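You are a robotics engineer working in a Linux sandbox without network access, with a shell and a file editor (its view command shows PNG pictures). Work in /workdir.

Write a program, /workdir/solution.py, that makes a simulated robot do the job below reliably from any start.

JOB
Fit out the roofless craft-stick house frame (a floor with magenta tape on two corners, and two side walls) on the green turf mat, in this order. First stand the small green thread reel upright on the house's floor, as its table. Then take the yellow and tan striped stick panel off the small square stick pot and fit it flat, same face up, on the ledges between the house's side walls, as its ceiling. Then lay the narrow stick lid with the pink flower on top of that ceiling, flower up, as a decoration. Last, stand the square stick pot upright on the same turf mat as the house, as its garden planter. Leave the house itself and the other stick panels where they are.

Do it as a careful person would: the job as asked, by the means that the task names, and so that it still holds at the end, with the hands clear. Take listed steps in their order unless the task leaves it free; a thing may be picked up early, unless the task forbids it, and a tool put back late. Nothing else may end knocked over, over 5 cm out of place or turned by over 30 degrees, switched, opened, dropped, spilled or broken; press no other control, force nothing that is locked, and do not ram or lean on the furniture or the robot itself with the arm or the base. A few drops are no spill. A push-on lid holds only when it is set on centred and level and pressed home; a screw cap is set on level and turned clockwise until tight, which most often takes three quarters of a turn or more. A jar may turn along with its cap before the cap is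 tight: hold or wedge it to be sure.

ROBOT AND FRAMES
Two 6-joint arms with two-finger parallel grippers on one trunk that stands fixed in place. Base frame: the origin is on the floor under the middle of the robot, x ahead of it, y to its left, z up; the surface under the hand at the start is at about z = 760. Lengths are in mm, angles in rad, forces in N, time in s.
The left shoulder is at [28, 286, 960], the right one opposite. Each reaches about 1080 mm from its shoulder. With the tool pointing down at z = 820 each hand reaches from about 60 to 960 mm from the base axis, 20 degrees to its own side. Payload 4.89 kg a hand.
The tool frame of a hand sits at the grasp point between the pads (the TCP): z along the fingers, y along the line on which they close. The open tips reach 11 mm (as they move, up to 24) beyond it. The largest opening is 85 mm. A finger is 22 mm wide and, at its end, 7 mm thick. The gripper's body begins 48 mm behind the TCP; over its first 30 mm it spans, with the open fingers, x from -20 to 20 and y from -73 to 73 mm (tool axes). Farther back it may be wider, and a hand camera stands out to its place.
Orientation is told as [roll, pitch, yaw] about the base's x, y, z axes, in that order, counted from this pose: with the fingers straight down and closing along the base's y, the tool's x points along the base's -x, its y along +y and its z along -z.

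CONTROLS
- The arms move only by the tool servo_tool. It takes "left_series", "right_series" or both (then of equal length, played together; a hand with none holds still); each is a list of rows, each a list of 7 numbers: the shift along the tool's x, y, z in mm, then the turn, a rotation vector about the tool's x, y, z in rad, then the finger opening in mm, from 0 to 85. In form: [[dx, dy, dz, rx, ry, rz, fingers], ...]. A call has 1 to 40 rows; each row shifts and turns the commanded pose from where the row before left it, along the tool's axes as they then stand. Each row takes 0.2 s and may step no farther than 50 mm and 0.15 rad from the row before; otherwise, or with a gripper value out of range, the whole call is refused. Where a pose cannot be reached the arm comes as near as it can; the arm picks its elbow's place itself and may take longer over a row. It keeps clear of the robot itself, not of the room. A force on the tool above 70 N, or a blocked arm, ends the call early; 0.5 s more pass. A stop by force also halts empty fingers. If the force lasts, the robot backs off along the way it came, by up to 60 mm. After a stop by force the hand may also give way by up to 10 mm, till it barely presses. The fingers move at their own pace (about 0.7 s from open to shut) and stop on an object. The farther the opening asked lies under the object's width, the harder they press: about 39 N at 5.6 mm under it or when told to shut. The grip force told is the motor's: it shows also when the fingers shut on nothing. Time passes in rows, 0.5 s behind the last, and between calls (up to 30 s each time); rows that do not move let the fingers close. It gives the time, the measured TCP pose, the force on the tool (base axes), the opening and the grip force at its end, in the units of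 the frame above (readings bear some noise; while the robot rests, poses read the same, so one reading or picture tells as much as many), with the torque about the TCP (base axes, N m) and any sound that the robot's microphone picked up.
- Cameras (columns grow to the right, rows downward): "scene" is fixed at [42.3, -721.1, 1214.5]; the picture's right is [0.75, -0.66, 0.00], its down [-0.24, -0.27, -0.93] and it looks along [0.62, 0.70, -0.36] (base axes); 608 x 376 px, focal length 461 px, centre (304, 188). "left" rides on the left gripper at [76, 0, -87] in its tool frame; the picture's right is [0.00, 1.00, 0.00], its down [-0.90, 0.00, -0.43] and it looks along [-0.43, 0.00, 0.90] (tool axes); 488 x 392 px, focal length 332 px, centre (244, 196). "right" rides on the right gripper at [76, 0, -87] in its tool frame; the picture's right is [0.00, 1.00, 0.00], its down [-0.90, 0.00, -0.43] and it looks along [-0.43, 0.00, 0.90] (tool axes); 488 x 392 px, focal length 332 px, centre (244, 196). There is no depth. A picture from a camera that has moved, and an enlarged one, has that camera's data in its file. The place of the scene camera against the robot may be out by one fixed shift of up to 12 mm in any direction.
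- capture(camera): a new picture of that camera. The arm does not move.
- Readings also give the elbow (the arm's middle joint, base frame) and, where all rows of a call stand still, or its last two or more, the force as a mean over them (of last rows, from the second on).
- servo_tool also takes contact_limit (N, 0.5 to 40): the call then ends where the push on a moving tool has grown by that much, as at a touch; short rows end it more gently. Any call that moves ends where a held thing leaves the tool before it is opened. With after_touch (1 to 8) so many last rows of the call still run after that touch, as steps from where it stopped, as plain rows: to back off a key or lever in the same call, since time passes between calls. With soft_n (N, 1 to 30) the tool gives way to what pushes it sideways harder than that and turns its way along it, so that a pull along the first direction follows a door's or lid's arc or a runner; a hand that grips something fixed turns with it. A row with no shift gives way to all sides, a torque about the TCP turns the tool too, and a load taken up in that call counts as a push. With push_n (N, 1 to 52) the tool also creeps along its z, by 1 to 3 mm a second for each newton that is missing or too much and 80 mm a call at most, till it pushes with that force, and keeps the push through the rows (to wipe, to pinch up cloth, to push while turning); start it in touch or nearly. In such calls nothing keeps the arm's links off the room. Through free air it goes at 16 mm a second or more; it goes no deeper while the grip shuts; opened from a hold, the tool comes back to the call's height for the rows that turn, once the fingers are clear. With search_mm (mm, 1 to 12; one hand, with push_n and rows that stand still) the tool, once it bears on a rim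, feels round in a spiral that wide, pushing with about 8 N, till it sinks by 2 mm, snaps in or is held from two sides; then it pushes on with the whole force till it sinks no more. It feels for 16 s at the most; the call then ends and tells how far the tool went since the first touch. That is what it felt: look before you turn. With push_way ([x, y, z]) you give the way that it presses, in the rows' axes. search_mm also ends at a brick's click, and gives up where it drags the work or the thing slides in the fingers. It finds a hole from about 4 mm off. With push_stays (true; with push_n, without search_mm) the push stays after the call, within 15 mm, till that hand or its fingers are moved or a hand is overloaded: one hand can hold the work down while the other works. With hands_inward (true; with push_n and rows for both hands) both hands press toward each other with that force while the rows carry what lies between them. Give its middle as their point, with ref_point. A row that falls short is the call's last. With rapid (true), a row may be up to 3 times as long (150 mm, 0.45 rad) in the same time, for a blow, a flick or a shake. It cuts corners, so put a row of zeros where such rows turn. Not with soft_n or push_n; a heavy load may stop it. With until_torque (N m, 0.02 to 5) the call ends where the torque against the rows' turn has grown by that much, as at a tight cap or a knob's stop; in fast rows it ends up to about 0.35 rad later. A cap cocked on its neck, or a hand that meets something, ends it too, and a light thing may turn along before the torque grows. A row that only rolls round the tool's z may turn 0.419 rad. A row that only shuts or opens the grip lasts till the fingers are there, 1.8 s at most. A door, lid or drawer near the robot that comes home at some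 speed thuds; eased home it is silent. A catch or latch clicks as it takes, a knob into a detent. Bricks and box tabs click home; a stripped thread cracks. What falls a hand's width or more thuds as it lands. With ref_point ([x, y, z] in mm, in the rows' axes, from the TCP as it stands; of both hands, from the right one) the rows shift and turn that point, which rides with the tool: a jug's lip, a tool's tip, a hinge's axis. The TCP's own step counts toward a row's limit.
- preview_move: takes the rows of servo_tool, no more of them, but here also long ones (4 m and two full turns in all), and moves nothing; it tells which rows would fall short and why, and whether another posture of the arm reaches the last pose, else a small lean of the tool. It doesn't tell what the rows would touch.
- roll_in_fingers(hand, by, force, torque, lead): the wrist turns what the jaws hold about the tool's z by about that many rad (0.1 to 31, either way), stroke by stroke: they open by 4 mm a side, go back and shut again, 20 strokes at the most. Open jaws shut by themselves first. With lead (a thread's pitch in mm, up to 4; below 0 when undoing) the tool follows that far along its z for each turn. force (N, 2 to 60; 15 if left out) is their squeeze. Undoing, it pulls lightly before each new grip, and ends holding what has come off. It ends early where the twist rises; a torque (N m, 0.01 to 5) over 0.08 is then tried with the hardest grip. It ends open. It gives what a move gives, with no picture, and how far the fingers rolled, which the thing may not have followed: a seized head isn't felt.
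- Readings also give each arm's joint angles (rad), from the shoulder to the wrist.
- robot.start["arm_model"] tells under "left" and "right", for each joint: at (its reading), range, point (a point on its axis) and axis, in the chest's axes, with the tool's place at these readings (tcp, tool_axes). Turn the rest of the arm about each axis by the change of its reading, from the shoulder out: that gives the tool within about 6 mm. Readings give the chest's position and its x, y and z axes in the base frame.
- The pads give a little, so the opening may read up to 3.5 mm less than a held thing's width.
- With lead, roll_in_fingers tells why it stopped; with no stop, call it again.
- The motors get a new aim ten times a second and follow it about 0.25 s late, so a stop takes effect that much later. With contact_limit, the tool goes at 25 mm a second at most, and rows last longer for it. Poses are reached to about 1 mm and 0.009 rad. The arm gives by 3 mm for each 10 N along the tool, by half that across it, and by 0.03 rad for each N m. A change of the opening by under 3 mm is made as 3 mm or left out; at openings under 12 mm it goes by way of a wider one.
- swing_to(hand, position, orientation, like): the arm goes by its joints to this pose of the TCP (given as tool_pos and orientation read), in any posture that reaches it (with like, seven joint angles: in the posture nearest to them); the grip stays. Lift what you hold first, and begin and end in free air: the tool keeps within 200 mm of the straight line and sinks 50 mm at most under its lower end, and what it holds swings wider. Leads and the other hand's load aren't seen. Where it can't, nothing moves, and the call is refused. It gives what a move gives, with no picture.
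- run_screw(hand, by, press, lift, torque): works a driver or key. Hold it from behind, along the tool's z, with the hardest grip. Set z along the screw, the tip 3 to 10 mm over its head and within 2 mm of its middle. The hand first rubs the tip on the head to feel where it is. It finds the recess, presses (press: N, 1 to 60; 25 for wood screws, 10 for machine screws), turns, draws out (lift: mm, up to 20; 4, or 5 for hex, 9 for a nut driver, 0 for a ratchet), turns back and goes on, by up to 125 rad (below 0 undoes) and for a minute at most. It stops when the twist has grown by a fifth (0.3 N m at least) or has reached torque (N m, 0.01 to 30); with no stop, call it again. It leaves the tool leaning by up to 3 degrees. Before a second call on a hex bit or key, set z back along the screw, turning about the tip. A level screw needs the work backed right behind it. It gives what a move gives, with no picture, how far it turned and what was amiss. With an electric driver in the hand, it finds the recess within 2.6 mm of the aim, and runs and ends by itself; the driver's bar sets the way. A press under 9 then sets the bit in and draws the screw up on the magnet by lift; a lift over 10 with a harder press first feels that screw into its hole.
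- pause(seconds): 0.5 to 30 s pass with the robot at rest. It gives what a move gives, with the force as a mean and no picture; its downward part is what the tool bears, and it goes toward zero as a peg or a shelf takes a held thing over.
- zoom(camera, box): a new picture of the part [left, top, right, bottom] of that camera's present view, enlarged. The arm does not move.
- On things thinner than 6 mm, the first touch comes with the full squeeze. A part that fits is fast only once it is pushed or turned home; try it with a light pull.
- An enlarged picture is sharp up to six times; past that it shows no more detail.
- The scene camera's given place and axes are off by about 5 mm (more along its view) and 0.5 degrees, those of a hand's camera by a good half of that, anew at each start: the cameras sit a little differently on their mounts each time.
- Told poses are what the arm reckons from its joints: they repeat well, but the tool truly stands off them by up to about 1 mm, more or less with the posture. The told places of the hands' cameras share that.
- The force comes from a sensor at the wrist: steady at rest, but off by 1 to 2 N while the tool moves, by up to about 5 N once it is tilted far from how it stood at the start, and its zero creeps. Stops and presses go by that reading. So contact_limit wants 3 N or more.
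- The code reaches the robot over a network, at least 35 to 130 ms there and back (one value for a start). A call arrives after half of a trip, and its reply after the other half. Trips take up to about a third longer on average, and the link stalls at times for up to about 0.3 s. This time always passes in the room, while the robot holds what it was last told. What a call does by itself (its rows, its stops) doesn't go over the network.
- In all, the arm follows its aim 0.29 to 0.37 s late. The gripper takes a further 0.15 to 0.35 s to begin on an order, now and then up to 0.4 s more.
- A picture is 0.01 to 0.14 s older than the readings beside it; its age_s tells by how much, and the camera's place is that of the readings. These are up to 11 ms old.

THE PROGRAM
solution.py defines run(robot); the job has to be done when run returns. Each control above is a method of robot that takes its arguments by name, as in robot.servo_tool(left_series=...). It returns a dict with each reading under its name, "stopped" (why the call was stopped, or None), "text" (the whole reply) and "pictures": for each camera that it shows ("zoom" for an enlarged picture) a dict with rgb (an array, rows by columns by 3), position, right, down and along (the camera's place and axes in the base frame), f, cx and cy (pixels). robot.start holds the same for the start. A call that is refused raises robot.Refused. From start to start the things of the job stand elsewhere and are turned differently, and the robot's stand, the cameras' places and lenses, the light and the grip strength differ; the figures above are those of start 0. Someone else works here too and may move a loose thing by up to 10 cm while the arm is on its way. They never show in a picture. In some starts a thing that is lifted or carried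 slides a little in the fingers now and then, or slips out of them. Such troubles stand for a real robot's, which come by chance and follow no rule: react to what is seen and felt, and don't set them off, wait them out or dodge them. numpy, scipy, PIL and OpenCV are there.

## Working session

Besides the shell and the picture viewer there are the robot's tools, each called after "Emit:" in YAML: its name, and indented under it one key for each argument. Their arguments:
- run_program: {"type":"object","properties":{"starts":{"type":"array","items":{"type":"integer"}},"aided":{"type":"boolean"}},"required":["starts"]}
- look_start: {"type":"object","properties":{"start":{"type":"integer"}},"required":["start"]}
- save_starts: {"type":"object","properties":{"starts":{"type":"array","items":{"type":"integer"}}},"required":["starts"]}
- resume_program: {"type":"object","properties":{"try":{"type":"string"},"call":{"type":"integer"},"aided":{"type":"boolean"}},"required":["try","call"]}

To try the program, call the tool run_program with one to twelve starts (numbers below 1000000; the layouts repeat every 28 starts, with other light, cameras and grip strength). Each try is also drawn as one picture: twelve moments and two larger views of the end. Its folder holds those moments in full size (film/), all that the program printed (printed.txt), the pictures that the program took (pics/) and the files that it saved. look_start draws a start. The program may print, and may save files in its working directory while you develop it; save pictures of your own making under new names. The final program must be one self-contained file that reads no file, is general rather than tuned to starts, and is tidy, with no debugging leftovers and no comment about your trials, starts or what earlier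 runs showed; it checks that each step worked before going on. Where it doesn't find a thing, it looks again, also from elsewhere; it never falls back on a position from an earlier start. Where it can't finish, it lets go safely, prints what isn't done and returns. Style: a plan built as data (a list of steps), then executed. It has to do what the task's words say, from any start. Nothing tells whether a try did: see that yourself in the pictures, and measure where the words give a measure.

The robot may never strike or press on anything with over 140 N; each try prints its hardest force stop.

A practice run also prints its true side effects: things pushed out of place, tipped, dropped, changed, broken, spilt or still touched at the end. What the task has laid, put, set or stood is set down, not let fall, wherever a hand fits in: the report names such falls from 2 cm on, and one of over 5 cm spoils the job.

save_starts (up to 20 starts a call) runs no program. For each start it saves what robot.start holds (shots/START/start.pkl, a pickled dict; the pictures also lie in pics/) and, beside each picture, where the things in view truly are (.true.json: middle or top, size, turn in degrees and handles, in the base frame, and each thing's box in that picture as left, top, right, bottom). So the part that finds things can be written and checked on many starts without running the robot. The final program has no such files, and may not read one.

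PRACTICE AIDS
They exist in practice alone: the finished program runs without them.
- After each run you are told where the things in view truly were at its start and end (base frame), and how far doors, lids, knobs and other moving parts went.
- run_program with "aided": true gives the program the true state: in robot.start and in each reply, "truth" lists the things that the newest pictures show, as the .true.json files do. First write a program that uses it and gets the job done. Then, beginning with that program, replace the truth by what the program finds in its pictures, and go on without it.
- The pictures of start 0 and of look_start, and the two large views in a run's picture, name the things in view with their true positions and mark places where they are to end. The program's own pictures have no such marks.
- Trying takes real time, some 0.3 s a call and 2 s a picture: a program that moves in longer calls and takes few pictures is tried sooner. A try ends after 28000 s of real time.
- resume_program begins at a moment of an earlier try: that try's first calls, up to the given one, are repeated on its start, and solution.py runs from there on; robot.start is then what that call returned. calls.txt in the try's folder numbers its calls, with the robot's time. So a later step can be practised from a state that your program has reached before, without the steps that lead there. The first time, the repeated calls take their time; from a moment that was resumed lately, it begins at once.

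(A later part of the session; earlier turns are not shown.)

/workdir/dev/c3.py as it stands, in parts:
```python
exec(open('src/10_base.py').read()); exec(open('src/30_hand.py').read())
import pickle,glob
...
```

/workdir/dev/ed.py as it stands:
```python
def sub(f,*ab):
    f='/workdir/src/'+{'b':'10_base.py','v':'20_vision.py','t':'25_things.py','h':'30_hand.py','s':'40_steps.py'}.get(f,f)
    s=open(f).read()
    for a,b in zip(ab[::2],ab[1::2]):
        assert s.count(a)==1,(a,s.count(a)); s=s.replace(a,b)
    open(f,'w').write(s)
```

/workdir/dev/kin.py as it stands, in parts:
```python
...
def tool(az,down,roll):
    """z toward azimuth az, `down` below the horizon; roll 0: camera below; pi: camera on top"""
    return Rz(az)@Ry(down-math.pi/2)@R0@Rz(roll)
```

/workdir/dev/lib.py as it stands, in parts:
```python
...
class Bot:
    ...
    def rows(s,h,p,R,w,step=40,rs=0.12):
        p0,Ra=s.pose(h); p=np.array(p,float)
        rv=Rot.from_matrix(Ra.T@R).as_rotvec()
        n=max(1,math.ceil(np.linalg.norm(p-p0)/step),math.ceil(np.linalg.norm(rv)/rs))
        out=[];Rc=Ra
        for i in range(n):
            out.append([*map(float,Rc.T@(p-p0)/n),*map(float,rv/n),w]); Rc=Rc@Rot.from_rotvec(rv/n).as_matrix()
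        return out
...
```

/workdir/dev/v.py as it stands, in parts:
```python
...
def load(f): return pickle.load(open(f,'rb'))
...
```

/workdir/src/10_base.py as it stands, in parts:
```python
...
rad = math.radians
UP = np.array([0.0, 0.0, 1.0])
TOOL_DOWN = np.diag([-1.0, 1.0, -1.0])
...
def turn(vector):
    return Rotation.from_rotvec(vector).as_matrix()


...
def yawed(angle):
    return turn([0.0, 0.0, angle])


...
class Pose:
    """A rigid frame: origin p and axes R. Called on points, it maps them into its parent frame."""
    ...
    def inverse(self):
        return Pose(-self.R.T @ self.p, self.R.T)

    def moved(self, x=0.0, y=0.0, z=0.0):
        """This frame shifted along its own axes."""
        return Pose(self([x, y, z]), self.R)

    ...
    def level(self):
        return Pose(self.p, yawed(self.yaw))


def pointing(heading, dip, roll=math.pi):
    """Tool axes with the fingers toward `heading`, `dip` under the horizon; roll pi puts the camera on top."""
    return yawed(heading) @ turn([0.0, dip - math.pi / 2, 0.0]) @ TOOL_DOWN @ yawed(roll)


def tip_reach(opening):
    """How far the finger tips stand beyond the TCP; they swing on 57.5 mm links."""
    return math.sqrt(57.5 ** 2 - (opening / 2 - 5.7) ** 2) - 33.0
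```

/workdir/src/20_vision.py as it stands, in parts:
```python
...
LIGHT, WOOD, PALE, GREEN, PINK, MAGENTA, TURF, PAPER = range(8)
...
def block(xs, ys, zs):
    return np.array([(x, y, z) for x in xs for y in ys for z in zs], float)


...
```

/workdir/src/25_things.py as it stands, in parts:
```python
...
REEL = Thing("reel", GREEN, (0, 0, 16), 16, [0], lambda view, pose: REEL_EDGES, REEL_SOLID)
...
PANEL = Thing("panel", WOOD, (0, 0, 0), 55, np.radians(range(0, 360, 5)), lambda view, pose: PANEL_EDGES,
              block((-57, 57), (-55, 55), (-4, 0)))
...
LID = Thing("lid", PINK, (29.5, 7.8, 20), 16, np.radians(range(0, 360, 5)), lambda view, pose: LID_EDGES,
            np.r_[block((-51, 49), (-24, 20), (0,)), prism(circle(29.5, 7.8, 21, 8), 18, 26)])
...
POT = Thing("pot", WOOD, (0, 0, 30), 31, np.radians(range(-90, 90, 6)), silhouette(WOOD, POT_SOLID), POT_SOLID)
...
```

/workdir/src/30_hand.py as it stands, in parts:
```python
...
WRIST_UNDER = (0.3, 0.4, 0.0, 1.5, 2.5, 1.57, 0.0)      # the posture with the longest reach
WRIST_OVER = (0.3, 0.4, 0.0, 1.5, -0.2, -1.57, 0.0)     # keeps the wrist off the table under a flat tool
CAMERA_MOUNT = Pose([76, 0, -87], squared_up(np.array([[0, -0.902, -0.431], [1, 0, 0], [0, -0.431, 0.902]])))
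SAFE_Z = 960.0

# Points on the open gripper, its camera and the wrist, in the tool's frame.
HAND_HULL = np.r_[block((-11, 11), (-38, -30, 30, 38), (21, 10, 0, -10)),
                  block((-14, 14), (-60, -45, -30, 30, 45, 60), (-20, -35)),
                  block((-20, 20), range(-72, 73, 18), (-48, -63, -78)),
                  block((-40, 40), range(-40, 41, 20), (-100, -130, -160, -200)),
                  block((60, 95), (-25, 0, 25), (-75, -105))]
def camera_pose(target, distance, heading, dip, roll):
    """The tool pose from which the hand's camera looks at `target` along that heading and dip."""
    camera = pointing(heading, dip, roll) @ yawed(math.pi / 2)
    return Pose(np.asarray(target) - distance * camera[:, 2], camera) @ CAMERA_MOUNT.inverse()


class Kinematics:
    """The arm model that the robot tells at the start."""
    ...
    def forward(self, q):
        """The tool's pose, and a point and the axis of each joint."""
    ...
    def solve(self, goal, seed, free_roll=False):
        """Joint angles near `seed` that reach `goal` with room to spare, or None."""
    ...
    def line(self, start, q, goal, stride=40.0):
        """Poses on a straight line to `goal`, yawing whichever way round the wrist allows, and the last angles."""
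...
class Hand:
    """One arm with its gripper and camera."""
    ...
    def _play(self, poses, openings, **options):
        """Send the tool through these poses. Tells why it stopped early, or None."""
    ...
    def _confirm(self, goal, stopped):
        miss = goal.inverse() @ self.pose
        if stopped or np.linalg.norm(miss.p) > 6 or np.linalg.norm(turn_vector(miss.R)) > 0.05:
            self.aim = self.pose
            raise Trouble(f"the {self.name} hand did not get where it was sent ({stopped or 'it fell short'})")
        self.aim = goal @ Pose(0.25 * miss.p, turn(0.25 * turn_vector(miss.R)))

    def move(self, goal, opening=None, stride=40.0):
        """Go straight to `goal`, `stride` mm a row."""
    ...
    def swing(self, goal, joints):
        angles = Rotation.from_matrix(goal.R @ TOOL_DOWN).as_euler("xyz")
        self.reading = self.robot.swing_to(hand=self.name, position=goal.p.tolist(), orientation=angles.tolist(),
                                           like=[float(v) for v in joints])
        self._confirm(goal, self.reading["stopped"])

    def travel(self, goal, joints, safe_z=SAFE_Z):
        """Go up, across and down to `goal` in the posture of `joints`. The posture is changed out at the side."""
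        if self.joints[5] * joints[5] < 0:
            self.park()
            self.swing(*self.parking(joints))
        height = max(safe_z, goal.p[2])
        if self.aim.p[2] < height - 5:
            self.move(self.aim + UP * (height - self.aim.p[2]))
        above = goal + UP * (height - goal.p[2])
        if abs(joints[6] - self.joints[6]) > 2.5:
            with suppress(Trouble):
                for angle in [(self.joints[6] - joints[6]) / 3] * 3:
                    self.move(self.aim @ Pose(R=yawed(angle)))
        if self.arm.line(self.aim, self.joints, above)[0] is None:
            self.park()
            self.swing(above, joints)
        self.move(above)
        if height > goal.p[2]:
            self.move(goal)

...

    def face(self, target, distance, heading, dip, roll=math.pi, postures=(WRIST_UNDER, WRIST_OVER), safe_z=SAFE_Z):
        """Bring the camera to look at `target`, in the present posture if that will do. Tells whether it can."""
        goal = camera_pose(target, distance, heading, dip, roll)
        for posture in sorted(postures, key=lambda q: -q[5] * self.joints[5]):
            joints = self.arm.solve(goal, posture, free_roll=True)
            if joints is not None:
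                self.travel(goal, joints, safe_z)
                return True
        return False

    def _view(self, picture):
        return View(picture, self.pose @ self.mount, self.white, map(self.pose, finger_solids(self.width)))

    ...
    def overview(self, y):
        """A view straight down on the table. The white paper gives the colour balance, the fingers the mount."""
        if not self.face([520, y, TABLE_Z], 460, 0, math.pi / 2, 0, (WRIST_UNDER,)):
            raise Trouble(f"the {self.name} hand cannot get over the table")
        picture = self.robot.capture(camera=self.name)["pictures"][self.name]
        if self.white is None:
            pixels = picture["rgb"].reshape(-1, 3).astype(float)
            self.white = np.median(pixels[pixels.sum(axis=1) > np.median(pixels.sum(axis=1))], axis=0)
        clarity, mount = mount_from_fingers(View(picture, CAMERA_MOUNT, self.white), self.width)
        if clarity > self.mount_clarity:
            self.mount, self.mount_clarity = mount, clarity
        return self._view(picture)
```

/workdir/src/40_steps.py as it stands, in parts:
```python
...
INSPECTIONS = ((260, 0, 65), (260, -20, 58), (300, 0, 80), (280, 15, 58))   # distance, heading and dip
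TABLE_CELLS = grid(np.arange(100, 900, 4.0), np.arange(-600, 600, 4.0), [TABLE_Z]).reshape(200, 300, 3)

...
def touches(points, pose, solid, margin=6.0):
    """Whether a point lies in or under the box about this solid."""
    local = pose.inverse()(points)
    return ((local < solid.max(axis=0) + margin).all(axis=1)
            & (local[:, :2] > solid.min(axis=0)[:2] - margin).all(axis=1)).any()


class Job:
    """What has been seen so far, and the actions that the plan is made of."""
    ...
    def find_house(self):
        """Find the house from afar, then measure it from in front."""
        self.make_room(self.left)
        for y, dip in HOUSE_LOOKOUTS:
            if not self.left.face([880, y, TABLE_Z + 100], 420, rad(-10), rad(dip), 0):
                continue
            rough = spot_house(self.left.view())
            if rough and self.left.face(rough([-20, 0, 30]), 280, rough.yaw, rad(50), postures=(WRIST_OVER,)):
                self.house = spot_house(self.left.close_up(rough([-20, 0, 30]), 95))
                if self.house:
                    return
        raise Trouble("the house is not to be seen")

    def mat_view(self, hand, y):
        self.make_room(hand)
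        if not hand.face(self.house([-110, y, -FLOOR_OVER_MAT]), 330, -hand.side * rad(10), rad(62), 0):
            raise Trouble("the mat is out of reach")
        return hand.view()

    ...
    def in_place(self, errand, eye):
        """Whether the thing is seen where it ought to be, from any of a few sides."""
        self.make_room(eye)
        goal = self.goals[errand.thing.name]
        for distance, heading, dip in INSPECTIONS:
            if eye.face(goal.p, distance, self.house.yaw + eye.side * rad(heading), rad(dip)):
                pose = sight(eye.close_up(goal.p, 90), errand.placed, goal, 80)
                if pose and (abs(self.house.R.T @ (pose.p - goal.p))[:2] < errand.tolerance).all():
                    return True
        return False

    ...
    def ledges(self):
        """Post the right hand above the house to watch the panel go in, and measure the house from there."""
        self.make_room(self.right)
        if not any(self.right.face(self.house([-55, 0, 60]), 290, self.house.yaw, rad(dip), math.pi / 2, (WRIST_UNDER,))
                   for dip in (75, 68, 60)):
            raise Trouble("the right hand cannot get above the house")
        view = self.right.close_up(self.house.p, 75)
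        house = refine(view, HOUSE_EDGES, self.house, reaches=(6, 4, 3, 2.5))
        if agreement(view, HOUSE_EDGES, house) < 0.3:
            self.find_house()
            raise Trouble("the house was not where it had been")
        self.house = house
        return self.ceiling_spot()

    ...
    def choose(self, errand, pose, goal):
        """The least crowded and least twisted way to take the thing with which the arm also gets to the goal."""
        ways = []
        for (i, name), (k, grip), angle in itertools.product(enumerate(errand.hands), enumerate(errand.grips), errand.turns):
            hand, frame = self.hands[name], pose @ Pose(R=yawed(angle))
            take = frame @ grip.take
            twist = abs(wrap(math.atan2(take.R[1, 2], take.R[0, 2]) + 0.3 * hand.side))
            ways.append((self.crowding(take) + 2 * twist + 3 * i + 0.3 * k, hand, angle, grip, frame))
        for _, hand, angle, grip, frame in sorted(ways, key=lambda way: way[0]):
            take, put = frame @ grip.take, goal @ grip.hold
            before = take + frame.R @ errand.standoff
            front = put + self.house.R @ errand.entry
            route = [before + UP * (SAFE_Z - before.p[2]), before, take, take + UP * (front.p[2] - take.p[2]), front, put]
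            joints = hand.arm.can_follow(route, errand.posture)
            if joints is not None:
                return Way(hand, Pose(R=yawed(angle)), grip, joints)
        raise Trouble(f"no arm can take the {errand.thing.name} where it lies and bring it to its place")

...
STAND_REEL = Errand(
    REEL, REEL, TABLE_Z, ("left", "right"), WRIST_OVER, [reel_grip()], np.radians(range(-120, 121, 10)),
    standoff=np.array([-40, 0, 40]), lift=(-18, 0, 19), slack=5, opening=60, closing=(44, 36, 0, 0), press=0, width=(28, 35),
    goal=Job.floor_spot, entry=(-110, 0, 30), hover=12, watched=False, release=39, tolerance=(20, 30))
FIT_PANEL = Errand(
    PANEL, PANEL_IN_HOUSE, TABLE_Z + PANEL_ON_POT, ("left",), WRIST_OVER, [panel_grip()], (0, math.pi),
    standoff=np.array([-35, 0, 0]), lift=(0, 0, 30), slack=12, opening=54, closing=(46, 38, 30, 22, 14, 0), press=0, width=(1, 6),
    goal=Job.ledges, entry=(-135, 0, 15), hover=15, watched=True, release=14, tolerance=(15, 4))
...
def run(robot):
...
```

```bash
cd /workdir && python - <<'E'
exec(open('/workdir/dev/ed.py').read())
s=open('src/30_hand.py').read(); a=s.index('    def travel('); b=s.index('    def face(')
s=s[:a]+'''    def cross(self, goal, joints):
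        """Go through free air to `goal`: straight if the wrist allows, once unwound; else draw back and swing."""
        unwind = self.joints[6] - joints[6]
        if abs(unwind) > 2.5:
            for _ in range(3):
                self.move(self.aim @ Pose(R=yawed(unwind / 3)))
        if self.arm.line(self.aim, self.joints, goal)[0] is None:
            with suppress(Trouble):
                self.move(self.aim + (PARKING * [1, self.side, 1] - self.aim.p) / 2)
        if self.arm.line(self.aim, self.joints, goal)[0] is None:
            self.swing(goal, joints)
        self.move(goal)

    def travel(self, goal, joints):
        """Go up, across and down to `goal` in the posture of `joints`. The posture is changed out at the side."""
        if self.aim.p[2] < SAFE_Z - 5:
            self.move(self.aim + UP * (SAFE_Z - self.aim.p[2]))
        if self.joints[5] * joints[5] < 0:
            self.park()
            self.swing(*self.parking(joints))
        if goal.p[2] < SAFE_Z:
            self.cross(goal + UP * (SAFE_Z - goal.p[2]), joints)
            self.move(goal)
        else:
            self.cross(goal, joints)

    def parking(self, joints):
        """A pose out of the way in the posture of `joints`, and its joint angles."""
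        posture, axes = (WRIST_UNDER, pointing(0, rad(80), 0)) if joints[5] > 0 else (WRIST_OVER, pointing(0, rad(35)))
        pose = Pose(PARKING * [1, self.side, 1], axes)
        return pose, self.arm.solve(pose, posture, free_roll=True)

    def park(self):
        pose, joints = self.parking(self.joints)
        if np.linalg.norm(pose.p - self.aim.p) > 5:
            self.travel(pose, joints)

'''+s[b:]
open('src/30_hand.py','w').write(s)
sub('h',", safe_z=SAFE_Z):","):","self.travel(goal, joints, safe_z)","self.travel(goal, joints)","SAFE_Z = 960.0\n","SAFE_Z = 960.0\nPARKING = np.array([480.0, 480.0, 1050.0])\n")
E
cat > dev/fake2.py <<'E'
"""offline stand-in: true perception, my kinematics, box clearances.  fake2.py seed N..."""
import glob,pickle,sys,json,io,contextlib,traceback
for f in sorted(glob.glob('/workdir/src/*.py')): exec(open(f).read())
np.set_printoptions(precision=0,suppress=True,linewidth=200)
W={}
class Fake:
    class Refused(Exception): pass
    def __init__(s,n,seed):
        s.start=pickle.load(open(f'/workdir/shots/{n}/start.pkl','rb')); s.r=dict(s.start); s.rng=np.random.default_rng(seed*100+n); s.seed=seed
        t={o['name']:o for o in json.load(open(f'/workdir/shots/{n}/pics/000_scene.true.json'))['things']}
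        m=np.array(t['green turf mat']['centre'])-[828,-37,833]; s.m=m; s.H=Pose(m+[845,-12,857],yawed(rad(4.5)))
        P=lambda k:Pose(t[k]['centre'],yawed(rad(t[k]['yaw'])))
        s.T={'reel':Pose(P('green thread reel').p-[0,0,10]),'lid':P('flower lid')@Pose([0,3.1,-13],yawed(rad(-6.3))),'panel':Pose(m+[552,130,809]),'pot':Pose(m+[551,133,760])}
        s.box={'pen':(Pose(m+[709,292,760],yawed(rad(-24))),(-42,-55,0),(42,55,84)),'cap':(Pose(m+[550,-130,760]),(-18,-18,0),(18,18,12)),
          'mat':(Pose(m+[828,-37,760]),(-142,-300,0),(142,194,77)),'table':(Pose(m+[310,0,0]),(0,-900,0),(900,900,758)),'roll':(Pose(m+[835,-153,837]),(-42,-42,0),(42,42,55)),
          'wallL':(s.H,(-60,56,-20),(62,63,75)),'wallR':(s.H,(-60,-63,-20),(62,-56,75)),'gabL':(s.H,(-60,57,75),(62,63,136)),'gabR':(s.H,(-60,-63,75),(62,-57,136)),'floor':(s.H,(-57,-57,-20),(57,57,0)),'basket':(Pose(m+[840,295,760]),(-110,-110,0),(110,110,120)),'back':(Pose(m+[915,0,760]),(0,-400,0),(200,400,260))}
        s.K={h:Kinematics(s.start,h) for h in('left','right')}; s.held=None; s.near={}; s.notes=[]; s.moved=set(); s.cur=None; s.rows=0
    def pose(s,h): return Pose(s.r[h+'_tool_pos'],Rotation.from_euler('xyz',s.r[h+'_orientation']).as_matrix()@TOOL_DOWN)
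    def hull(s,h):
        w=s.r[h+'_width']/2; tip=tip_reach(2*w)
        return s.pose(h)(np.r_[block((-11,11),(-w-7,-w,w,w+7),(tip,tip-12,tip-25)),block((-14,14),(-w-22,w+22),(-20,)),block((-20,20),np.linspace(-1,1,7)*(45+28*w/42.5),(-48,-63,-78)),HAND_HULL[HAND_HULL[:,2]<=-75][18:]])
    def set(s,h,P,q):
        s.r=dict(s.r); s.r[h+'_tool_pos']=list(P.p); s.r[h+'_orientation']=list(Rotation.from_matrix(P.R@TOOL_DOWN).as_euler('xyz')); s.r[h+'_joint angles']=list(q); s.rows+=1
        if s.held and s.held[0]==h: s.T[s.held[1]]=P@s.held[2]
        pts=s.hull(h); B=dict(s.box)
        for th in(REEL,LID,PANEL,POT):
            if th.name!=s.cur and not(th is POT and s.cur=='panel' and 0): B[th.name]=(s.T[th.name],th.solid.min(0),th.solid.max(0))
        for k,(F,lo,hi) in B.items():
            l=F.inverse()(pts); d=np.maximum(l-hi,lo-l); d=np.where((d>0).any(1),np.linalg.norm(np.maximum(d,0),axis=1),d.max(1)).min()
            if d<s.near.get((k,s.cur),(99,))[0]: s.near[k,s.cur]=(d,h,P.p)
        def chain(h):
            t,p,_=s.K[h].forward(s.r[h+'_joint angles']); c=np.r_[p[2:],[t.p]]; return np.concatenate([np.linspace(a,b,6) for a,b in zip(c,c[1:])]+[[t([76,0,-87])]])
        d=np.linalg.norm(chain('left')[:,None]-chain('right')[None],axis=2).min()-120
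        if d<s.near.get(('arms',s.cur),(99,))[0]: s.near['arms',s.cur]=(d,h,P.p)
    def servo_tool(s,left_series=None,right_series=None,**k):
        h='left' if left_series else 'right'; rows=left_series or right_series
        if 'contact_limit' in k: rows=rows[:-5]
        for r in rows:
            assert np.linalg.norm(r[:3])<=50 and np.linalg.norm(r[3:6])<=.15,r
            P=s.pose(h)@Pose(r[:3],turn(r[3:6])); q=s.K[h].solve(P,s.r[h+'_joint angles'])
            if q is None: s.notes.append(f'tight {h} {P.p}'); q=s.r[h+'_joint angles']
            w={'reel':31,'panel':2,'lid':40.8,'pot':56}.get(s.cur,0)
            if r[6]<w and not s.held:
                e={'reel':STAND_REEL,'panel':FIT_PANEL}.get(s.cur)
                s.held=(h,s.cur,P.inverse()@s.T[s.cur] if s.cur!='panel' else FIT_PANEL.grips[0].hold.inverse())
            if s.held and s.held[0]==h and r[6]>w and not(s.cur=='lid' and 0): s.held=None
            s.r[h+'_width']=max(r[6],w) if s.held and s.held[0]==h else r[6]; s.set(h,P,q)
        return {**s.r,'stopped':'touch' if 'contact_limit' in k else None}
    def swing_to(s,hand,position,orientation,like):
        P=Pose(position,Rotation.from_euler('xyz',orientation).as_matrix()@TOOL_DOWN); q=s.K[hand].solve(P,like,True); assert q is not None
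        if abs(abs(P.p[1])-480)>1: s.notes.append(f'swing {hand} {s.pose(hand).p}->{P.p}')
        s.set(hand,P,q); return {**s.r,'stopped':None}
    def capture(s,camera): return s.start
    def zoom(s,camera,box): return {'pictures':{'zoom':None}}
    def pause(s,seconds): return s.r
class View:
    def __init__(s,pic,camera,*a): s.camera=camera
    def project(s,p): return p
    def sample(s,c,p):
        R=W['r']
        if c==TURF: l=R.H.inverse()(p); return ((l[:,0]<-50)&(p[:,0]>R.m[0]+686)&(abs(l[:,1])<150))*1.
        B=[R.box[k] for k in('pen','cap','mat')]+[(R.T[t.name],t.solid.min(0),t.solid.max(0)) for t in(REEL,LID,PANEL)]; o=np.ones(p.shape[:-1])
        for F,lo,hi in B: l=F.inverse()(p)[...,:2]; o[((l>np.array(lo)[:2])&(l<np.array(hi)[:2])).all(-1)]=0
        return o
mount_from_fingers=lambda *a:(0,None); spot_house=lambda v:W['r'].H; refine=lambda v,e,p,**k:p; agreement=lambda *a:1
spot=lambda v,t,*a:W['r'].T[t.name]; clearest=lambda v,t,p,*a:p[0]
def sight(v,t,e,*a,**k):
    R=W['r']; p=R.T[t.name]
    if R.seed and t.name not in R.moved and t.name!='panel' and v.camera.p[2]<960 and p.p[2]<765:
        R.moved.add(t.name)
        for _ in range(50):
            a=R.rng.uniform(0,7); q=p+R.rng.uniform(50,100)*np.array([math.cos(a),math.sin(a),0]); pts=np.r_[q(t.solid),[q.p]]; pts[:,2]=761
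            if q.p[0]>R.m[0]+330 and not any(touches(pts,F,np.array([lo,hi],float),15) for F,lo,hi in [R.box[k] for k in('pen','cap','mat')]+[(R.T[o.name],o.solid.min(0),o.solid.max(0)) for o in(LID,PANEL) if o.name!=t.name and R.T[o.name].p[2]<820]): R.T[t.name]=p=q; break
    return p.level() if t is not REEL else Pose(p.p)
d0=Job.deliver
def deliver(s,e): W['r'].cur=e.thing.name; d0(s,e)
PLAN=[(x[0],deliver,*x[2:]) if x[1] is d0 else x for x in PLAN]
c0=Job.choose
def choose(s,e,p,g):
    w=c0(s,e,p,g); W['r'].notes.append(f"{e.thing.name[:2]}:{w.hand.name[0]}{round(math.degrees((p@w.turn).yaw))}"+(f"/{[i for i,x in enumerate(e.grips) if x is w.grip][0]}" if e.thing is LID else '')); return w
Job.choose=choose
if __name__=='__main__':
  for n in map(int,sys.argv[2:]):
    b=io.StringIO(); W['r']=R=Fake(n,int(sys.argv[1]))
    try:
        with contextlib.redirect_stdout(b): run(R)
    except Exception: traceback.print_exc()
    lim=lambda k,c:{'table':-3,'arms':20,'floor':3,'mat':8}.get(k,0 if (k,c)==('panel','lid') else 8)
    print(n,R.rows,*R.notes[:12],[l[10:] for l in dict.fromkeys(b.getvalue().split('\n')) if l[:3] in('Cou','Not')] or '',*[f'| {k}/{c} {d:.0f} {p}' for (k,c),(d,h,p) in R.near.items() if d<lim(k,c)],flush=True)
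E
(python dev/fake2.py 0 $(seq 0 13) > /tmp/a.txt 2>&1 &  python dev/fake2.py 0 $(seq 14 27) > /tmp/b.txt 2>&1; wait); cat /tmp/a.txt /tmp/b.txt | cut -c1-330
```

```text
0 651 re:l-20 pa:l0 li:r125/1 li:r125/1 po:l0 ['fit the panel on the ledges: the right arm has no straight way to its next pose', 'lay the lid on the ceiling: the right arm has no straight way to its next pose'] | floor/reel -1 [810. -15. 877.] | arms/panel 18 [670. -26. 978.] | gabL/lid 8 [812. -15. 954.] | gabR/lid 8 [812. -15
1 673 re:l-20 pa:l0 li:r21/0 li:r21/0 po:l0 ['fit the panel on the ledges: the right arm has no straight way to its next pose', 'lay the lid on the ceiling: the right arm has no straight way to its next pose'] | floor/reel -1 [860.  35. 877.] | arms/panel 18 [720.  24. 978.] | gabL/lid 3 [864.  36. 952.] | gabR/lid 3 [864.  36. 
2 705 re:l-20 pa:l0 li:r-166/2 li:r-166/2 po:l0 ['fit the panel on the ledges: the right arm has no straight way to its next pose', 'lay the lid on the ceiling: the right arm has no straight way to its next pose'] | floor/reel -1 [910.  35. 877.] | arms/panel 18 [770.  24. 978.] | panel/lid -1 [910.  35. 953.]
3 628 re:r60 pa:l0 li:r-136/1 po:l0 ['fit the panel on the ledges: the right arm has no straight way to its next pose'] | floor/reel -1 [860.  35. 877.] | arms/panel 18 [720.  24. 978.] | gabL/lid 8 [862.  35. 953.] | gabR/lid 8 [862.  35. 953.] | panel/lid -1 [862.  35. 953.]
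4 640 re:l0 pa:l0 li:r156/1 li:r156/1 po:l0 ['fit the panel on the ledges: the right arm has no straight way to its next pose', 'lay the lid on the ceiling: the right arm has no straight way to its next pose'] | floor/reel -1 [810.  85. 877.] | arms/panel 18 [670.  74. 978.] | gabL/lid 8 [812.  85. 953.] | gabR/lid 8 [812.  85. 
5 723 re:l-20 pa:l0 li:r86/2 li:r86/2 po:l0 ['fit the panel on the ledges: the right arm has no straight way to its next pose', 'lay the lid on the ceiling: the right arm has no straight way to its next pose'] | floor/reel -1 [910.  35. 877.] | arms/panel 18 [770.  24. 978.] | panel/lid -1 [910.  35. 953.]
6 589 re:l-40 pa:l0 li:r-50/1 po:l0 ['fit the panel on the ledges: the right arm has no straight way to its next pose'] | floor/reel -1 [810.  35. 877.] | arms/panel 18 [670.  24. 978.] | gabL/lid 8 [812.  35. 953.] | gabR/lid 8 [812.  35. 953.] | panel/lid -1 [812.  35. 953.]
7 734 re:l0 pa:l0 li:r22/1 li:r22/1 po:l0 ['fit the panel on the ledges: the right arm has no straight way to its next pose', 'lay the lid on the ceiling: the right arm has no straight way to its next pose'] | floor/reel -1 [860.  35. 877.] | arms/panel 18 [720.  24. 978.] | gabL/lid 8 [862.  35. 954.] | gabR/lid 8 [862.  35. 95
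8 672 re:l-20 pa:l0 li:r31/1 li:r31/1 po:l0 ['fit the panel on the ledges: the right arm has no straight way to its next pose', 'lay the lid on the ceiling: the right arm has no straight way to its next pose'] | floor/reel -1 [810.  35. 877.] | arms/panel 18 [670.  24. 978.] | gabL/lid 8 [812.  35. 953.] | gabR/lid 8 [812.  35. 
9 648 re:l-40 pa:l0 li:r137/2 li:r137/2 po:l0 ['fit the panel on the ledges: the right arm has no straight way to its next pose', 'lay the lid on the ceiling: the right arm has no straight way to its next pose'] | floor/reel -1 [860.  35. 877.] | arms/panel 18 [720.  24. 978.] | panel/lid -1 [860.  35. 953.]
10 672 re:l-20 pa:l0 li:r-119/2 po:l0 ['fit the panel on the ledges: the right arm has no straight way to its next pose'] | floor/reel -1 [910.  35. 877.] | arms/panel 18 [770.  24. 978.] | panel/lid -1 [910.  35. 953.]
11 709 re:l-20 pa:l0 li:r165/2 li:r165/2 po:l0 ['fit the panel on the ledges: the right arm has no straight way to its next pose', 'lay the lid on the ceiling: the right arm has no straight way to its next pose'] | floor/reel -1 [910.  35. 877.] | arms/panel 18 [770.  24. 978.] | panel/lid -1 [910.  35. 953.]
12 691 re:r30 pa:l0 li:r42/1 li:r42/1 po:l0 ['fit the panel on the ledges: the right arm has no straight way to its next pose', 'lay the lid on the ceiling: the right arm has no straight way to its next pose'] | cap/reel 6 [ 650. -192.  783.] | floor/reel -1 [910. -15. 877.] | arms/panel 18 [770. -26. 978.] | gabL/lid 8 [912. -1
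13 673 re:l-20 pa:l0 li:r38/2 li:r38/2 po:l0 ['fit the panel on the ledges: the right arm has no straight way to its next pose', 'lay the lid on the ceiling: the right arm has no straight way to its next pose'] | floor/reel -1 [860.  35. 877.] | arms/panel 18 [720.  24. 978.] | panel/lid -1 [860.  35. 953.]
14 642 re:l-20 pa:l0 li:r-168/1 li:r-168/1 po:l0 ['fit the panel on the ledges: the right arm has no straight way to its next pose', 'lay the lid on the ceiling: the right arm has no straight way to its next pose'] | floor/reel -1 [860.  35. 877.] | arms/panel 18 [720.  24. 978.] | gabL/lid 8 [862.  35. 954.] | gabR/lid 8 [862. 
15 591 re:l-20 pa:l0 li:r-78/1 po:l0 ['fit the panel on the ledges: the right arm has no straight way to its next pose'] | floor/reel -1 [810.  35. 877.] | arms/panel 18 [670.  24. 978.] | gabL/lid 8 [812.  35. 953.] | gabR/lid 8 [812.  35. 953.] | panel/lid -1 [812.  35. 953.]
16 664 re:l-20 pa:l0 li:r81/1 li:r81/1 po:l0 ['fit the panel on the ledges: the right arm has no straight way to its next pose', 'lay the lid on the ceiling: the right arm has no straight way to its next pose'] | floor/reel -1 [860.  35. 877.] | arms/panel 18 [720.  24. 978.] | gabL/lid 8 [862.  35. 953.] | gabR/lid 8 [862.  35.
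17 587 re:l-20 pa:l0 li:r-49/4 po:l0 ['fit the panel on the ledges: the right arm has no straight way to its next pose'] | floor/reel -1 [910.  85. 877.] | arms/panel 18 [770.  74. 978.] | panel/lid -1 [906.  85. 953.]
18 601 re:l-20 pa:l0 li:r-99/1 po:l0 ['fit the panel on the ledges: the right arm has no straight way to its next pose'] | floor/reel -1 [860. -15. 877.] | arms/panel 18 [720. -26. 978.] | gabL/lid 8 [862. -15. 954.] | gabR/lid 8 [862. -15. 954.] | panel/lid -1 [862. -15. 953.]
19 589 re:l-20 pa:l0 li:r-47/1 po:l0 ['fit the panel on the ledges: the right arm has no straight way to its next pose'] | floor/reel -1 [860.  35. 877.] | arms/panel 18 [720.  24. 978.] | gabL/lid 8 [862.  35. 953.] | gabR/lid 8 [862.  35. 953.] | panel/lid -1 [862.  35. 953.]
20 649 re:l-20 pa:l0 li:r118/4 li:r118/4 po:l0 ['fit the panel on the ledges: the right arm has no straight way to its next pose', 'lay the lid on the ceiling: the right arm has no straight way to its next pose'] | floor/reel -1 [860.  35. 877.] | arms/panel 18 [720.  24. 978.] | panel/lid -1 [856.  35. 953.]
21 585 re:l0 pa:l0 li:r-54/1 po:l0 ['fit the panel on the ledges: the right arm has no straight way to its next pose'] | floor/reel -1 [860.  35. 877.] | arms/panel 18 [720.  24. 978.] | gabL/lid 8 [862.  35. 953.] | gabR/lid 8 [862.  35. 953.] | panel/lid -1 [862.  35. 953.]
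22 659 re:l-20 pa:l0 li:r91/1 li:r91/1 po:l0 ['fit the panel on the ledges: the right arm has no straight way to its next pose', 'lay the lid on the ceiling: the right arm has no straight way to its next pose'] | floor/reel -1 [860.  35. 877.] | arms/panel 18 [720.  24. 978.] | gabL/lid 8 [862.  35. 953.] | gabR/lid 8 [862.  35.
23 669 re:r0 pa:l0 li:r129/1 li:r129/1 po:l0 ['fit the panel on the ledges: the right arm has no straight way to its next pose', 'lay the lid on the ceiling: the right arm has no straight way to its next pose'] | floor/reel -1 [910. -15. 877.] | arms/panel 18 [770. -26. 978.] | gabL/lid 8 [912. -15. 953.] | gabR/lid 8 [912. -15.
24 647 re:l-70 pa:l0 li:r174/1 li:r174/1 po:l0 ['fit the panel on the ledges: the right arm has no straight way to its next pose', 'lay the lid on the ceiling: the right arm has no straight way to its next pose'] | floor/reel -1 [860. -15. 877.] | arms/panel 18 [720. -26. 978.] | gabL/lid 8 [862. -15. 954.] | gabR/lid 8 [862. -1
25 667 re:l-20 pa:l0 li:r57/1 li:r57/1 po:l0 ['fit the panel on the ledges: the right arm has no straight way to its next pose', 'lay the lid on the ceiling: the right arm has no straight way to its next pose'] | floor/reel -1 [810.  85. 877.] | arms/panel 18 [670.  74. 978.] | gabL/lid 8 [812.  85. 954.] | gabR/lid 8 [812.  85.
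26 603 re:l-20 pa:l0 li:r-128/1 po:l0 ['fit the panel on the ledges: the right arm has no straight way to its next pose'] | floor/reel -1 [860.  35. 877.] | arms/panel 18 [720.  24. 978.] | gabL/lid 8 [862.  35. 953.] | gabR/lid 8 [862.  35. 953.] | panel/lid -1 [862.  35. 953.]
27 650 re:l-30 pa:l0 li:r138/1 li:r138/1 po:l0 ['fit the panel on the ledges: the right arm has no straight way to its next pose', 'lay the lid on the ceiling: the right arm has no straight way to its next pose'] | floor/reel -1 [860.  35. 877.] | arms/panel 18 [720.  24. 978.] | gabL/lid 8 [862.  35. 953.] | gabR/lid 8 [862.  3
```

```bash
cd /workdir && python - <<'E'
exec(open('/workdir/dev/ed.py').read())
sub('h','''            for _ in range(3):
                self.move(self.aim @ Pose(R=yawed(unwind / 3)))
''','''            poses = [self.aim @ Pose(R=yawed(angle)) for angle in np.linspace(0, unwind, 17)[1:]]
            self._confirm(poses[-1], self._play(poses, [self.opening] * len(poses)))
''')
sub('s',"2 * twist + 3 * i + 0.3 * k","2 * twist + 8 * i + 2 * k")
E
sed -i "s/np.linalg.norm(r\[3:6\])<=.15,r/(np.linalg.norm(r[3:6])<=.15 or (np.linalg.norm(r[:5])<1e-6 and abs(r[5])<.419)),r/; s/'table':-3,'arms':20,'floor':3,'mat':8}.get(k,0 if/'table':-4,'arms':15,'floor':-2,'mat':8,'gabL':2,'gabR':2}.get(k,-3 if/" dev/fake2.py
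cat > dev/ff.sh <<'E'
(python dev/fake2.py $1 $(seq 0 13) > /tmp/a.txt 2>&1 &  python dev/fake2.py $1 $(seq 14 27) > /tmp/b.txt 2>&1; wait); cat /tmp/a.txt /tmp/b.txt | cut -c1-300
E
bash dev/ff.sh 0
```

```text
0 629 re:l-20 pa:l0 tight right [ 746.  -51. 1090.] tight right [ 746.  -51. 1090.] tight right [ 746.  -51. 1090.] tight right [ 746.  -51. 1090.] tight right [ 746.  -51. 1090.] tight right [ 746.  -51. 1090.] tight right [ 746.  -51. 1090.] tight right [ 746.  -51. 1090.] tight right [ 746.  -51.
1 663 re:l-20 pa:l0 tight right [ 796.   -1. 1090.] tight right [ 796.   -1. 1090.] tight right [ 796.   -1. 1090.] tight right [ 796.   -1. 1090.] tight right [ 796.   -1. 1090.] tight right [ 796.   -1. 1090.] tight right [ 796.   -1. 1090.] tight right [ 796.   -1. 1090.] tight right [ 796.   -1.
2 634 re:l-20 pa:l0 tight right [ 846.   -1. 1090.] tight right [ 846.   -1. 1090.] tight right [ 846.   -1. 1090.] tight right [ 846.   -1. 1090.] tight right [ 846.   -1. 1090.] tight right [ 846.   -1. 1090.] tight right [ 846.   -1. 1090.] tight right [ 846.   -1. 1090.] tight right [ 846.   -1.
3 601 re:l-50 pa:l0 tight right [ 796.   -1. 1090.] tight right [ 796.   -1. 1090.] tight right [ 796.   -1. 1090.] tight right [ 796.   -1. 1090.] tight right [ 796.   -1. 1090.] tight right [ 796.   -1. 1090.] tight right [ 796.   -1. 1090.] tight right [ 796.   -1. 1090.] tight right [ 796.   -1.
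4 615 re:l0 pa:l0 tight right [ 746.   49. 1090.] tight right [ 746.   49. 1090.] tight right [ 746.   49. 1090.] tight right [ 746.   49. 1090.] tight right [ 746.   49. 1090.] tight right [ 746.   49. 1090.] tight right [ 746.   49. 1090.] tight right [ 746.   49. 1090.] tight right [ 746.   49. 1
5 676 re:l-20 pa:l0 tight right [ 846.   -1. 1090.] tight right [ 846.   -1. 1090.] tight right [ 846.   -1. 1090.] tight right [ 846.   -1. 1090.] tight right [ 846.   -1. 1090.] tight right [ 846.   -1. 1090.] tight right [ 846.   -1. 1090.] tight right [ 846.   -1. 1090.] tight right [ 846.   -1.
6 581 re:l-40 pa:l0 tight right [ 746.   -1. 1090.] tight right [ 746.   -1. 1090.] tight right [ 746.   -1. 1090.] tight right [ 746.   -1. 1090.] tight right [ 746.   -1. 1090.] tight right [ 746.   -1. 1090.] tight right [ 746.   -1. 1090.] tight right [ 746.   -1. 1090.] tight right [ 746.   -1.
7 682 re:l0 pa:l0 tight right [ 796.   -1. 1090.] tight right [ 796.   -1. 1090.] tight right [ 796.   -1. 1090.] tight right [ 796.   -1. 1090.] tight right [ 796.   -1. 1090.] tight right [ 796.   -1. 1090.] tight right [ 796.   -1. 1090.] tight right [ 796.   -1. 1090.] tight right [ 796.   -1. 1
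8 660 re:l-20 pa:l0 tight right [ 746.   -1. 1090.] tight right [ 746.   -1. 1090.] tight right [ 746.   -1. 1090.] tight right [ 746.   -1. 1090.] tight right [ 746.   -1. 1090.] tight right [ 746.   -1. 1090.] tight right [ 746.   -1. 1090.] tight right [ 746.   -1. 1090.] tight right [ 746.   -1.
9 629 re:l-40 pa:l0 tight right [ 796.   -1. 1090.] tight right [ 796.   -1. 1090.] tight right [ 796.   -1. 1090.] tight right [ 796.   -1. 1090.] tight right [ 796.   -1. 1090.] tight right [ 796.   -1. 1090.] tight right [ 796.   -1. 1090.] tight right [ 796.   -1. 1090.] tight right [ 796.   -1.
10 632 re:l-20 pa:l0 tight right [ 846.   -1. 1090.] tight right [ 846.   -1. 1090.] tight right [ 846.   -1. 1090.] tight right [ 846.   -1. 1090.] tight right [ 846.   -1. 1090.] tight right [ 846.   -1. 1090.] tight right [ 846.   -1. 1090.] tight right [ 846.   -1. 1090.] tight right [ 846.   -1
11 638 re:l-20 pa:l0 tight right [ 846.   -1. 1090.] tight right [ 846.   -1. 1090.] tight right [ 846.   -1. 1090.] tight right [ 846.   -1. 1090.] tight right [ 846.   -1. 1090.] tight right [ 846.   -1. 1090.] tight right [ 846.   -1. 1090.] tight right [ 846.   -1. 1090.] tight right [ 846.   -1
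12 680 re:r30 pa:l0 tight right [ 846.  -51. 1090.] tight right [ 846.  -51. 1090.] tight right [ 846.  -51. 1090.] tight right [ 846.  -51. 1090.] tight right [ 846.  -51. 1090.] tight right [ 846.  -51. 1090.] tight right [ 846.  -51. 1090.] tight right [ 846.  -51. 1090.] tight right [ 846.  -51.
13 663 re:l-20 pa:l0 tight right [ 796.   -1. 1090.] tight right [ 796.   -1. 1090.] tight right [ 796.   -1. 1090.] tight right [ 796.   -1. 1090.] tight right [ 796.   -1. 1090.] tight right [ 796.   -1. 1090.] tight right [ 796.   -1. 1090.] tight right [ 796.   -1. 1090.] tight right [ 796.   -1
14 604 re:l-20 pa:l0 tight right [ 796.   -1. 1090.] tight right [ 796.   -1. 1090.] tight right [ 796.   -1. 1090.] tight right [ 796.   -1. 1090.] tight right [ 796.   -1. 1090.] tight right [ 796.   -1. 1090.] tight right [ 796.   -1. 1090.] tight right [ 796.   -1. 1090.] tight right [ 796.   -1
15 582 re:l-20 pa:l0 tight right [ 746.   -1. 1090.] tight right [ 746.   -1. 1090.] tight right [ 746.   -1. 1090.] tight right [ 746.   -1. 1090.] tight right [ 746.   -1. 1090.] tight right [ 746.   -1. 1090.] tight right [ 746.   -1. 1090.] tight right [ 746.   -1. 1090.] tight right [ 746.   -1
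16 647 re:l-20 pa:l0 tight right [ 796.   -1. 1090.] tight right [ 796.   -1. 1090.] tight right [ 796.   -1. 1090.] tight right [ 796.   -1. 1090.] tight right [ 796.   -1. 1090.] tight right [ 796.   -1. 1090.] tight right [ 796.   -1. 1090.] tight right [ 796.   -1. 1090.] tight right [ 796.   -1
17 547 re:l-20 pa:l0 tight right [ 846.   49. 1090.] tight right [ 846.   49. 1090.] tight right [ 846.   49. 1090.] tight right [ 846.   49. 1090.] tight right [ 846.   49. 1090.] tight right [ 846.   49. 1090.] tight right [ 846.   49. 1090.] tight right [ 846.   49. 1090.] tight right [ 846.   49
18 592 re:l-20 pa:l0 tight right [ 796.  -51. 1090.] tight right [ 796.  -51. 1090.] tight right [ 796.  -51. 1090.] tight right [ 796.  -51. 1090.] tight right [ 796.  -51. 1090.] tight right [ 796.  -51. 1090.] tight right [ 796.  -51. 1090.] tight right [ 796.  -51. 1090.] tight right [ 796.  -51
19 581 re:l-20 pa:l0 tight right [ 796.   -1. 1090.] tight right [ 796.   -1. 1090.] tight right [ 796.   -1. 1090.] tight right [ 796.   -1. 1090.] tight right [ 796.   -1. 1090.] tight right [ 796.   -1. 1090.] tight right [ 796.   -1. 1090.] tight right [ 796.   -1. 1090.] tight right [ 796.   -1
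20 631 re:l-20 pa:l0 tight right [ 796.   -1. 1090.] tight right [ 796.   -1. 1090.] tight right [ 796.   -1. 1090.] tight right [ 796.   -1. 1090.] tight right [ 796.   -1. 1090.] tight right [ 796.   -1. 1090.] tight right [ 796.   -1. 1090.] tight right [ 796.   -1. 1090.] tight right [ 796.   -1
21 579 re:l0 pa:l0 tight right [ 796.   -1. 1090.] tight right [ 796.   -1. 1090.] tight right [ 796.   -1. 1090.] tight right [ 796.   -1. 1090.] tight right [ 796.   -1. 1090.] tight right [ 796.   -1. 1090.] tight right [ 796.   -1. 1090.] tight right [ 796.   -1. 1090.] tight right [ 796.   -1. 
22 644 re:l-20 pa:l0 tight right [ 796.   -1. 1090.] tight right [ 796.   -1. 1090.] tight right [ 796.   -1. 1090.] tight right [ 796.   -1. 1090.] tight right [ 796.   -1. 1090.] tight right [ 796.   -1. 1090.] tight right [ 796.   -1. 1090.] tight right [ 796.   -1. 1090.] tight right [ 796.   -1
23 652 re:r0 pa:l0 tight right [ 846.  -51. 1090.] tight right [ 846.  -51. 1090.] tight right [ 846.  -51. 1090.] tight right [ 846.  -51. 1090.] tight right [ 846.  -51. 1090.] tight right [ 846.  -51. 1090.] tight right [ 846.  -51. 1090.] tight right [ 846.  -51. 1090.] tight right [ 846.  -51. 
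24 609 re:l-70 pa:l0 tight right [ 796.  -51. 1090.] tight right [ 796.  -51. 1090.] tight right [ 796.  -51. 1090.] tight right [ 796.  -51. 1090.] tight right [ 796.  -51. 1090.] tight right [ 796.  -51. 1090.] tight right [ 796.  -51. 1090.] tight right [ 796.  -51. 1090.] tight right [ 796.  -51
25 658 re:l-20 pa:l0 tight right [ 746.   49. 1090.] tight right [ 746.   49. 1090.] tight right [ 746.   49. 1090.] tight right [ 746.   49. 1090.] tight right [ 746.   49. 1090.] tight right [ 746.   49. 1090.] tight right [ 746.   49. 1090.] tight right [ 746.   49. 1090.] tight right [ 746.   49
26 597 re:l-20 pa:l0 tight right [ 796.   -1. 1090.] tight right [ 796.   -1. 1090.] tight right [ 796.   -1. 1090.] tight right [ 796.   -1. 1090.] tight right [ 796.   -1. 1090.] tight right [ 796.   -1. 1090.] tight right [ 796.   -1. 1090.] tight right [ 796.   -1. 1090.] tight right [ 796.   -1
27 625 re:l-30 pa:l0 tight right [ 796.   -1. 1090.] tight right [ 796.   -1. 1090.] tight right [ 796.   -1. 1090.] tight right [ 796.   -1. 1090.] tight right [ 796.   -1. 1090.] tight right [ 796.   -1. 1090.] tight right [ 796.   -1. 1090.] tight right [ 796.   -1. 1090.] tight right [ 796.   -1
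```

```bash
cd /workdir && cat > /tmp/d.py <<'E'
import sys; sys.argv=['x']; __name__='m'
exec(open('/workdir/dev/fake2.py').read())
np.set_printoptions(precision=2)
c1=Hand.cross
def cr(s,g,j): print('cross',s.name,s.joints,np.array(j)); c1(s,g,j); print('   ->',s.joints)
Hand.cross=cr
W['r']=R=Fake(1,0); run(R); print(R.start['arm_model']['right']['axis'],R.start['arm_model']['left']['axis'])
E
python /tmp/d.py | tail -32
```

```text
cross left [ 0.51  0.7   0.    1.13 -0.24 -2.1   0.27] [ 0.54  0.29  0.    1.84  0.08 -1.74  0.09]
   -> [ 0.54  0.29  0.    1.84  0.08 -1.74  0.09]
cross left [ 0.49  0.76  0.    1.1  -0.26 -2.07  0.28] [ 0.45  0.91  0.    0.7  -0.72 -1.97  0.35]
   -> [ 0.45  0.91  0.    0.7  -0.72 -1.97  0.35]
cross left [ 0.45  0.91  0.    0.7  -0.72 -1.97  0.35] [-0.89 -0.27  0.    2.14 -0.54 -0.88 -0.61]
   -> [-0.89 -0.27  0.    2.14 -0.54 -0.88 -0.61]
cross right [-0.51 -0.29  0.    2.1   1.97  1.49 -0.51] [0.25 0.65 0.   1.   1.98 1.17 1.75]
   -> [0.25 0.65 0.   1.   1.98 1.17 1.75]
cross left [-0.89 -0.27  0.    2.14 -0.54 -0.88 -0.61] [ 0.42  0.07  0.    2.28  0.55 -1.98  1.66]
   -> [ 0.42  0.07  0.    2.28  0.55 -1.98  1.66]
cross left [ 0.55  0.63  0.    1.55  0.61 -2.2   1.57] [-0.89 -0.27  0.    2.14 -0.54 -0.88 -0.61]
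   -> [-0.89 -0.27  0.    2.14 -0.54 -0.88 -0.61]
cross right [0.25 0.65 0.   1.   1.98 1.17 1.75] [ 0.47  0.69  0.    1.29  2.82  1.87 -2.88]
   -> [ 0.47  0.69  0.    1.29  2.82  1.87 -2.88]
cross right [ 0.47  0.69  0.    1.29  2.82  1.87 -2.88] [-0.27 -0.32  0.    2.4   2.29  1.42  2.53]
   -> [-0.27 -0.32  0.    2.4   2.29  1.42  2.53]
cross right [ 0.42  0.82  0.    0.7   1.77  1.66 -2.81] [ 0.47  0.69  0.    1.29  2.82  1.87 -2.88]
   -> [ 0.47  0.69  0.    1.29  2.82  1.87 -2.88]
cross right [ 0.47  0.69  0.    1.29  2.82  1.87 -2.88] [-0.51 -0.29  0.    2.1   1.97  1.49 -0.51]
   -> [-0.51 -0.29  0.    2.1   1.97  1.49 -0.51]
cross left [-0.52 -0.29  0.    2.1   1.97  1.49 -0.51] [0.13 0.32 0.   1.23 1.11 1.52 0.11]
   -> [0.13 0.32 0.   1.23 1.11 1.52 0.11]
cross left [0.13 0.32 0.   1.23 1.11 1.52 0.11] [0.27 0.51 0.   1.18 1.74 1.57 0.1 ]
   -> [0.27 0.51 0.   1.18 1.74 1.57 0.1 ]
cross left [0.27 0.51 0.   1.18 1.74 1.57 0.1 ] [ 0.03  0.24  0.    1.83  2.08  1.22 -1.54]
   -> [ 0.03  0.24  0.    1.83  2.08  1.22 -1.54]
cross left [0.31 0.46 0.   1.54 2.33 1.7  0.36] [ 0.39  0.52  0.    1.89  3.23  1.93 -2.83]
   -> [ 0.39  0.51  0.    1.89  3.23  1.93 -2.83]
cross left [ 0.43  0.38  0.    1.97  3.17  1.96 -2.8 ] [-0.52 -0.29  0.    2.1   1.97  1.49 -0.51]
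   -> [-0.52 -0.29  0.    2.1   1.97  1.48 -0.51]
All four things are in their places.
[[0.0, 0.0, 1.0], [-0.2259, 0.9742, 0.0], [0.0, 0.0, 0.0], [-0.2259, 0.9742, 0.0], [0.2259, -0.9742, 0.0], [-0.9742, -0.2259, 0.0001], [-0.0002, 0.0004, -1.0]] [[0.0, 0.0, -1.0], [-0.1388, 0.9903, 0.0], [0.0, 0.0, 0.0], [-0.1388, 0.9903, 0.0], [0.1388, -0.9903, 0.0], [0.9903, 0.1388, 0.0001], [-0.0002, 0.0001, 1.0]]
```

```bash
cd /workdir && python - <<'E'
exec(open('/workdir/dev/ed.py').read())
s=open('src/30_hand.py').read(); a=s.index('    def face('); b=s.index('    def _view(')
s=s[:a]+'''    def face(self, target, distance, heading, dip, rolls, postures=(WRIST_UNDER, WRIST_OVER)):
        """Bring the camera to look at `target`, with the roll and posture that are nearest. Tells whether it can."""
        goals = [camera_pose(target, distance, heading, dip, roll) for roll in rolls]
        ways = [(goal, self.arm.solve(goal, posture, free_roll=True)) for goal in goals for posture in postures]
        ways = [(goal, joints) for goal, joints in ways if joints is not None]
        if ways:
            self.travel(*min(ways, key=lambda way: abs(way[1] - self.joints).sum()))
        return bool(ways)

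'''+s[b:]
open('src/30_hand.py','w').write(s)
sub('h',"unwind = self.joints[6] - joints[6]","unwind = joints[6] - self.joints[6]",
"            poses = [self.aim @ Pose(R=yawed(angle)) for angle in np.linspace(0, unwind, 17)[1:]]",
"            way_round = np.sign(self.arm.axes[6] @ self.arm.tool.R[:, 2])\n            poses = [self.aim @ Pose(R=yawed(way_round * angle)) for angle in np.linspace(0, unwind, 17)[1:]]",
"math.pi / 2, 0, (WRIST_UNDER,))","math.pi / 2, [0], [WRIST_UNDER])")
sub('s',"rad(-10), rad(dip), 0):","rad(-10), rad(dip), [0]):","rad(50), postures=(WRIST_OVER,))","rad(50), [math.pi], [WRIST_OVER])","rad(62), 0):","rad(62), [0]):",
"eye.side * rad(heading), rad(dip)):","eye.side * rad(heading), rad(dip), ROLLS):","math.pi / 2, (WRIST_UNDER,))","[math.pi / 2], [WRIST_UNDER])",
"TABLE_CELLS =","ROLLS = np.radians([0, 90, 180, 270])\nTABLE_CELLS =")
E
bash dev/ff.sh 0
```

```text
0 503 re:l-20 pa:l0 li:r125/0 po:l0 
1 513 re:l-20 pa:l0 li:r21/0 po:l0 
2 537 re:l-20 pa:l0 li:r-166/2 po:l0 
3 496 re:l-50 pa:l0 li:r-136/0 po:l0 
4 493 re:l0 pa:l0 li:r156/0 po:l0 
5 545 re:l-20 pa:l0 li:r86/2 po:l0 
6 491 re:l-40 pa:l0 li:r-50/0 po:l0 
7 522 re:l0 pa:l0 li:r22/0 po:l0 
8 511 re:l-20 pa:l0 li:r31/0 po:l0 
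9 503 re:l-40 pa:l0 li:r137/0 po:l0 
10 538 re:l-20 pa:l0 li:r-119/2 po:l0 
11 537 re:l-20 pa:l0 li:r165/2 po:l0 
12 534 re:r30 pa:l0 li:r42/1 po:l0  | cap/reel 6 [ 650. -192.  783.]
13 517 re:l-20 pa:l0 li:r38/0 po:l0 
14 501 re:l-20 pa:l0 li:r-168/0 po:l0 
15 491 re:l-20 pa:l0 li:r-78/0 po:l0 
16 509 re:l-20 pa:l0 li:r81/0 po:l0 
17 493 re:l-20 pa:l0 li:r-49/3 po:l0 
18 498 re:l-20 pa:l0 li:r-99/0 po:l0 
19 494 re:l-20 pa:l0 li:r-47/0 po:l0 
20 502 re:l-20 pa:l0 li:r118/0 po:l0 
21 490 re:l0 pa:l0 li:r-54/0 po:l0 
22 504 re:l-20 pa:l0 li:r91/0 po:l0 
23 521 re:r0 pa:l0 li:r129/1 po:l0 
24 505 re:l-70 pa:l0 li:r174/0 po:l0 
25 507 re:l-20 pa:l0 li:r57/0 po:l0 
26 501 re:l-20 pa:l0 li:r-128/0 po:l0 
27 503 re:l-30 pa:l0 li:r138/0 po:l0 
```

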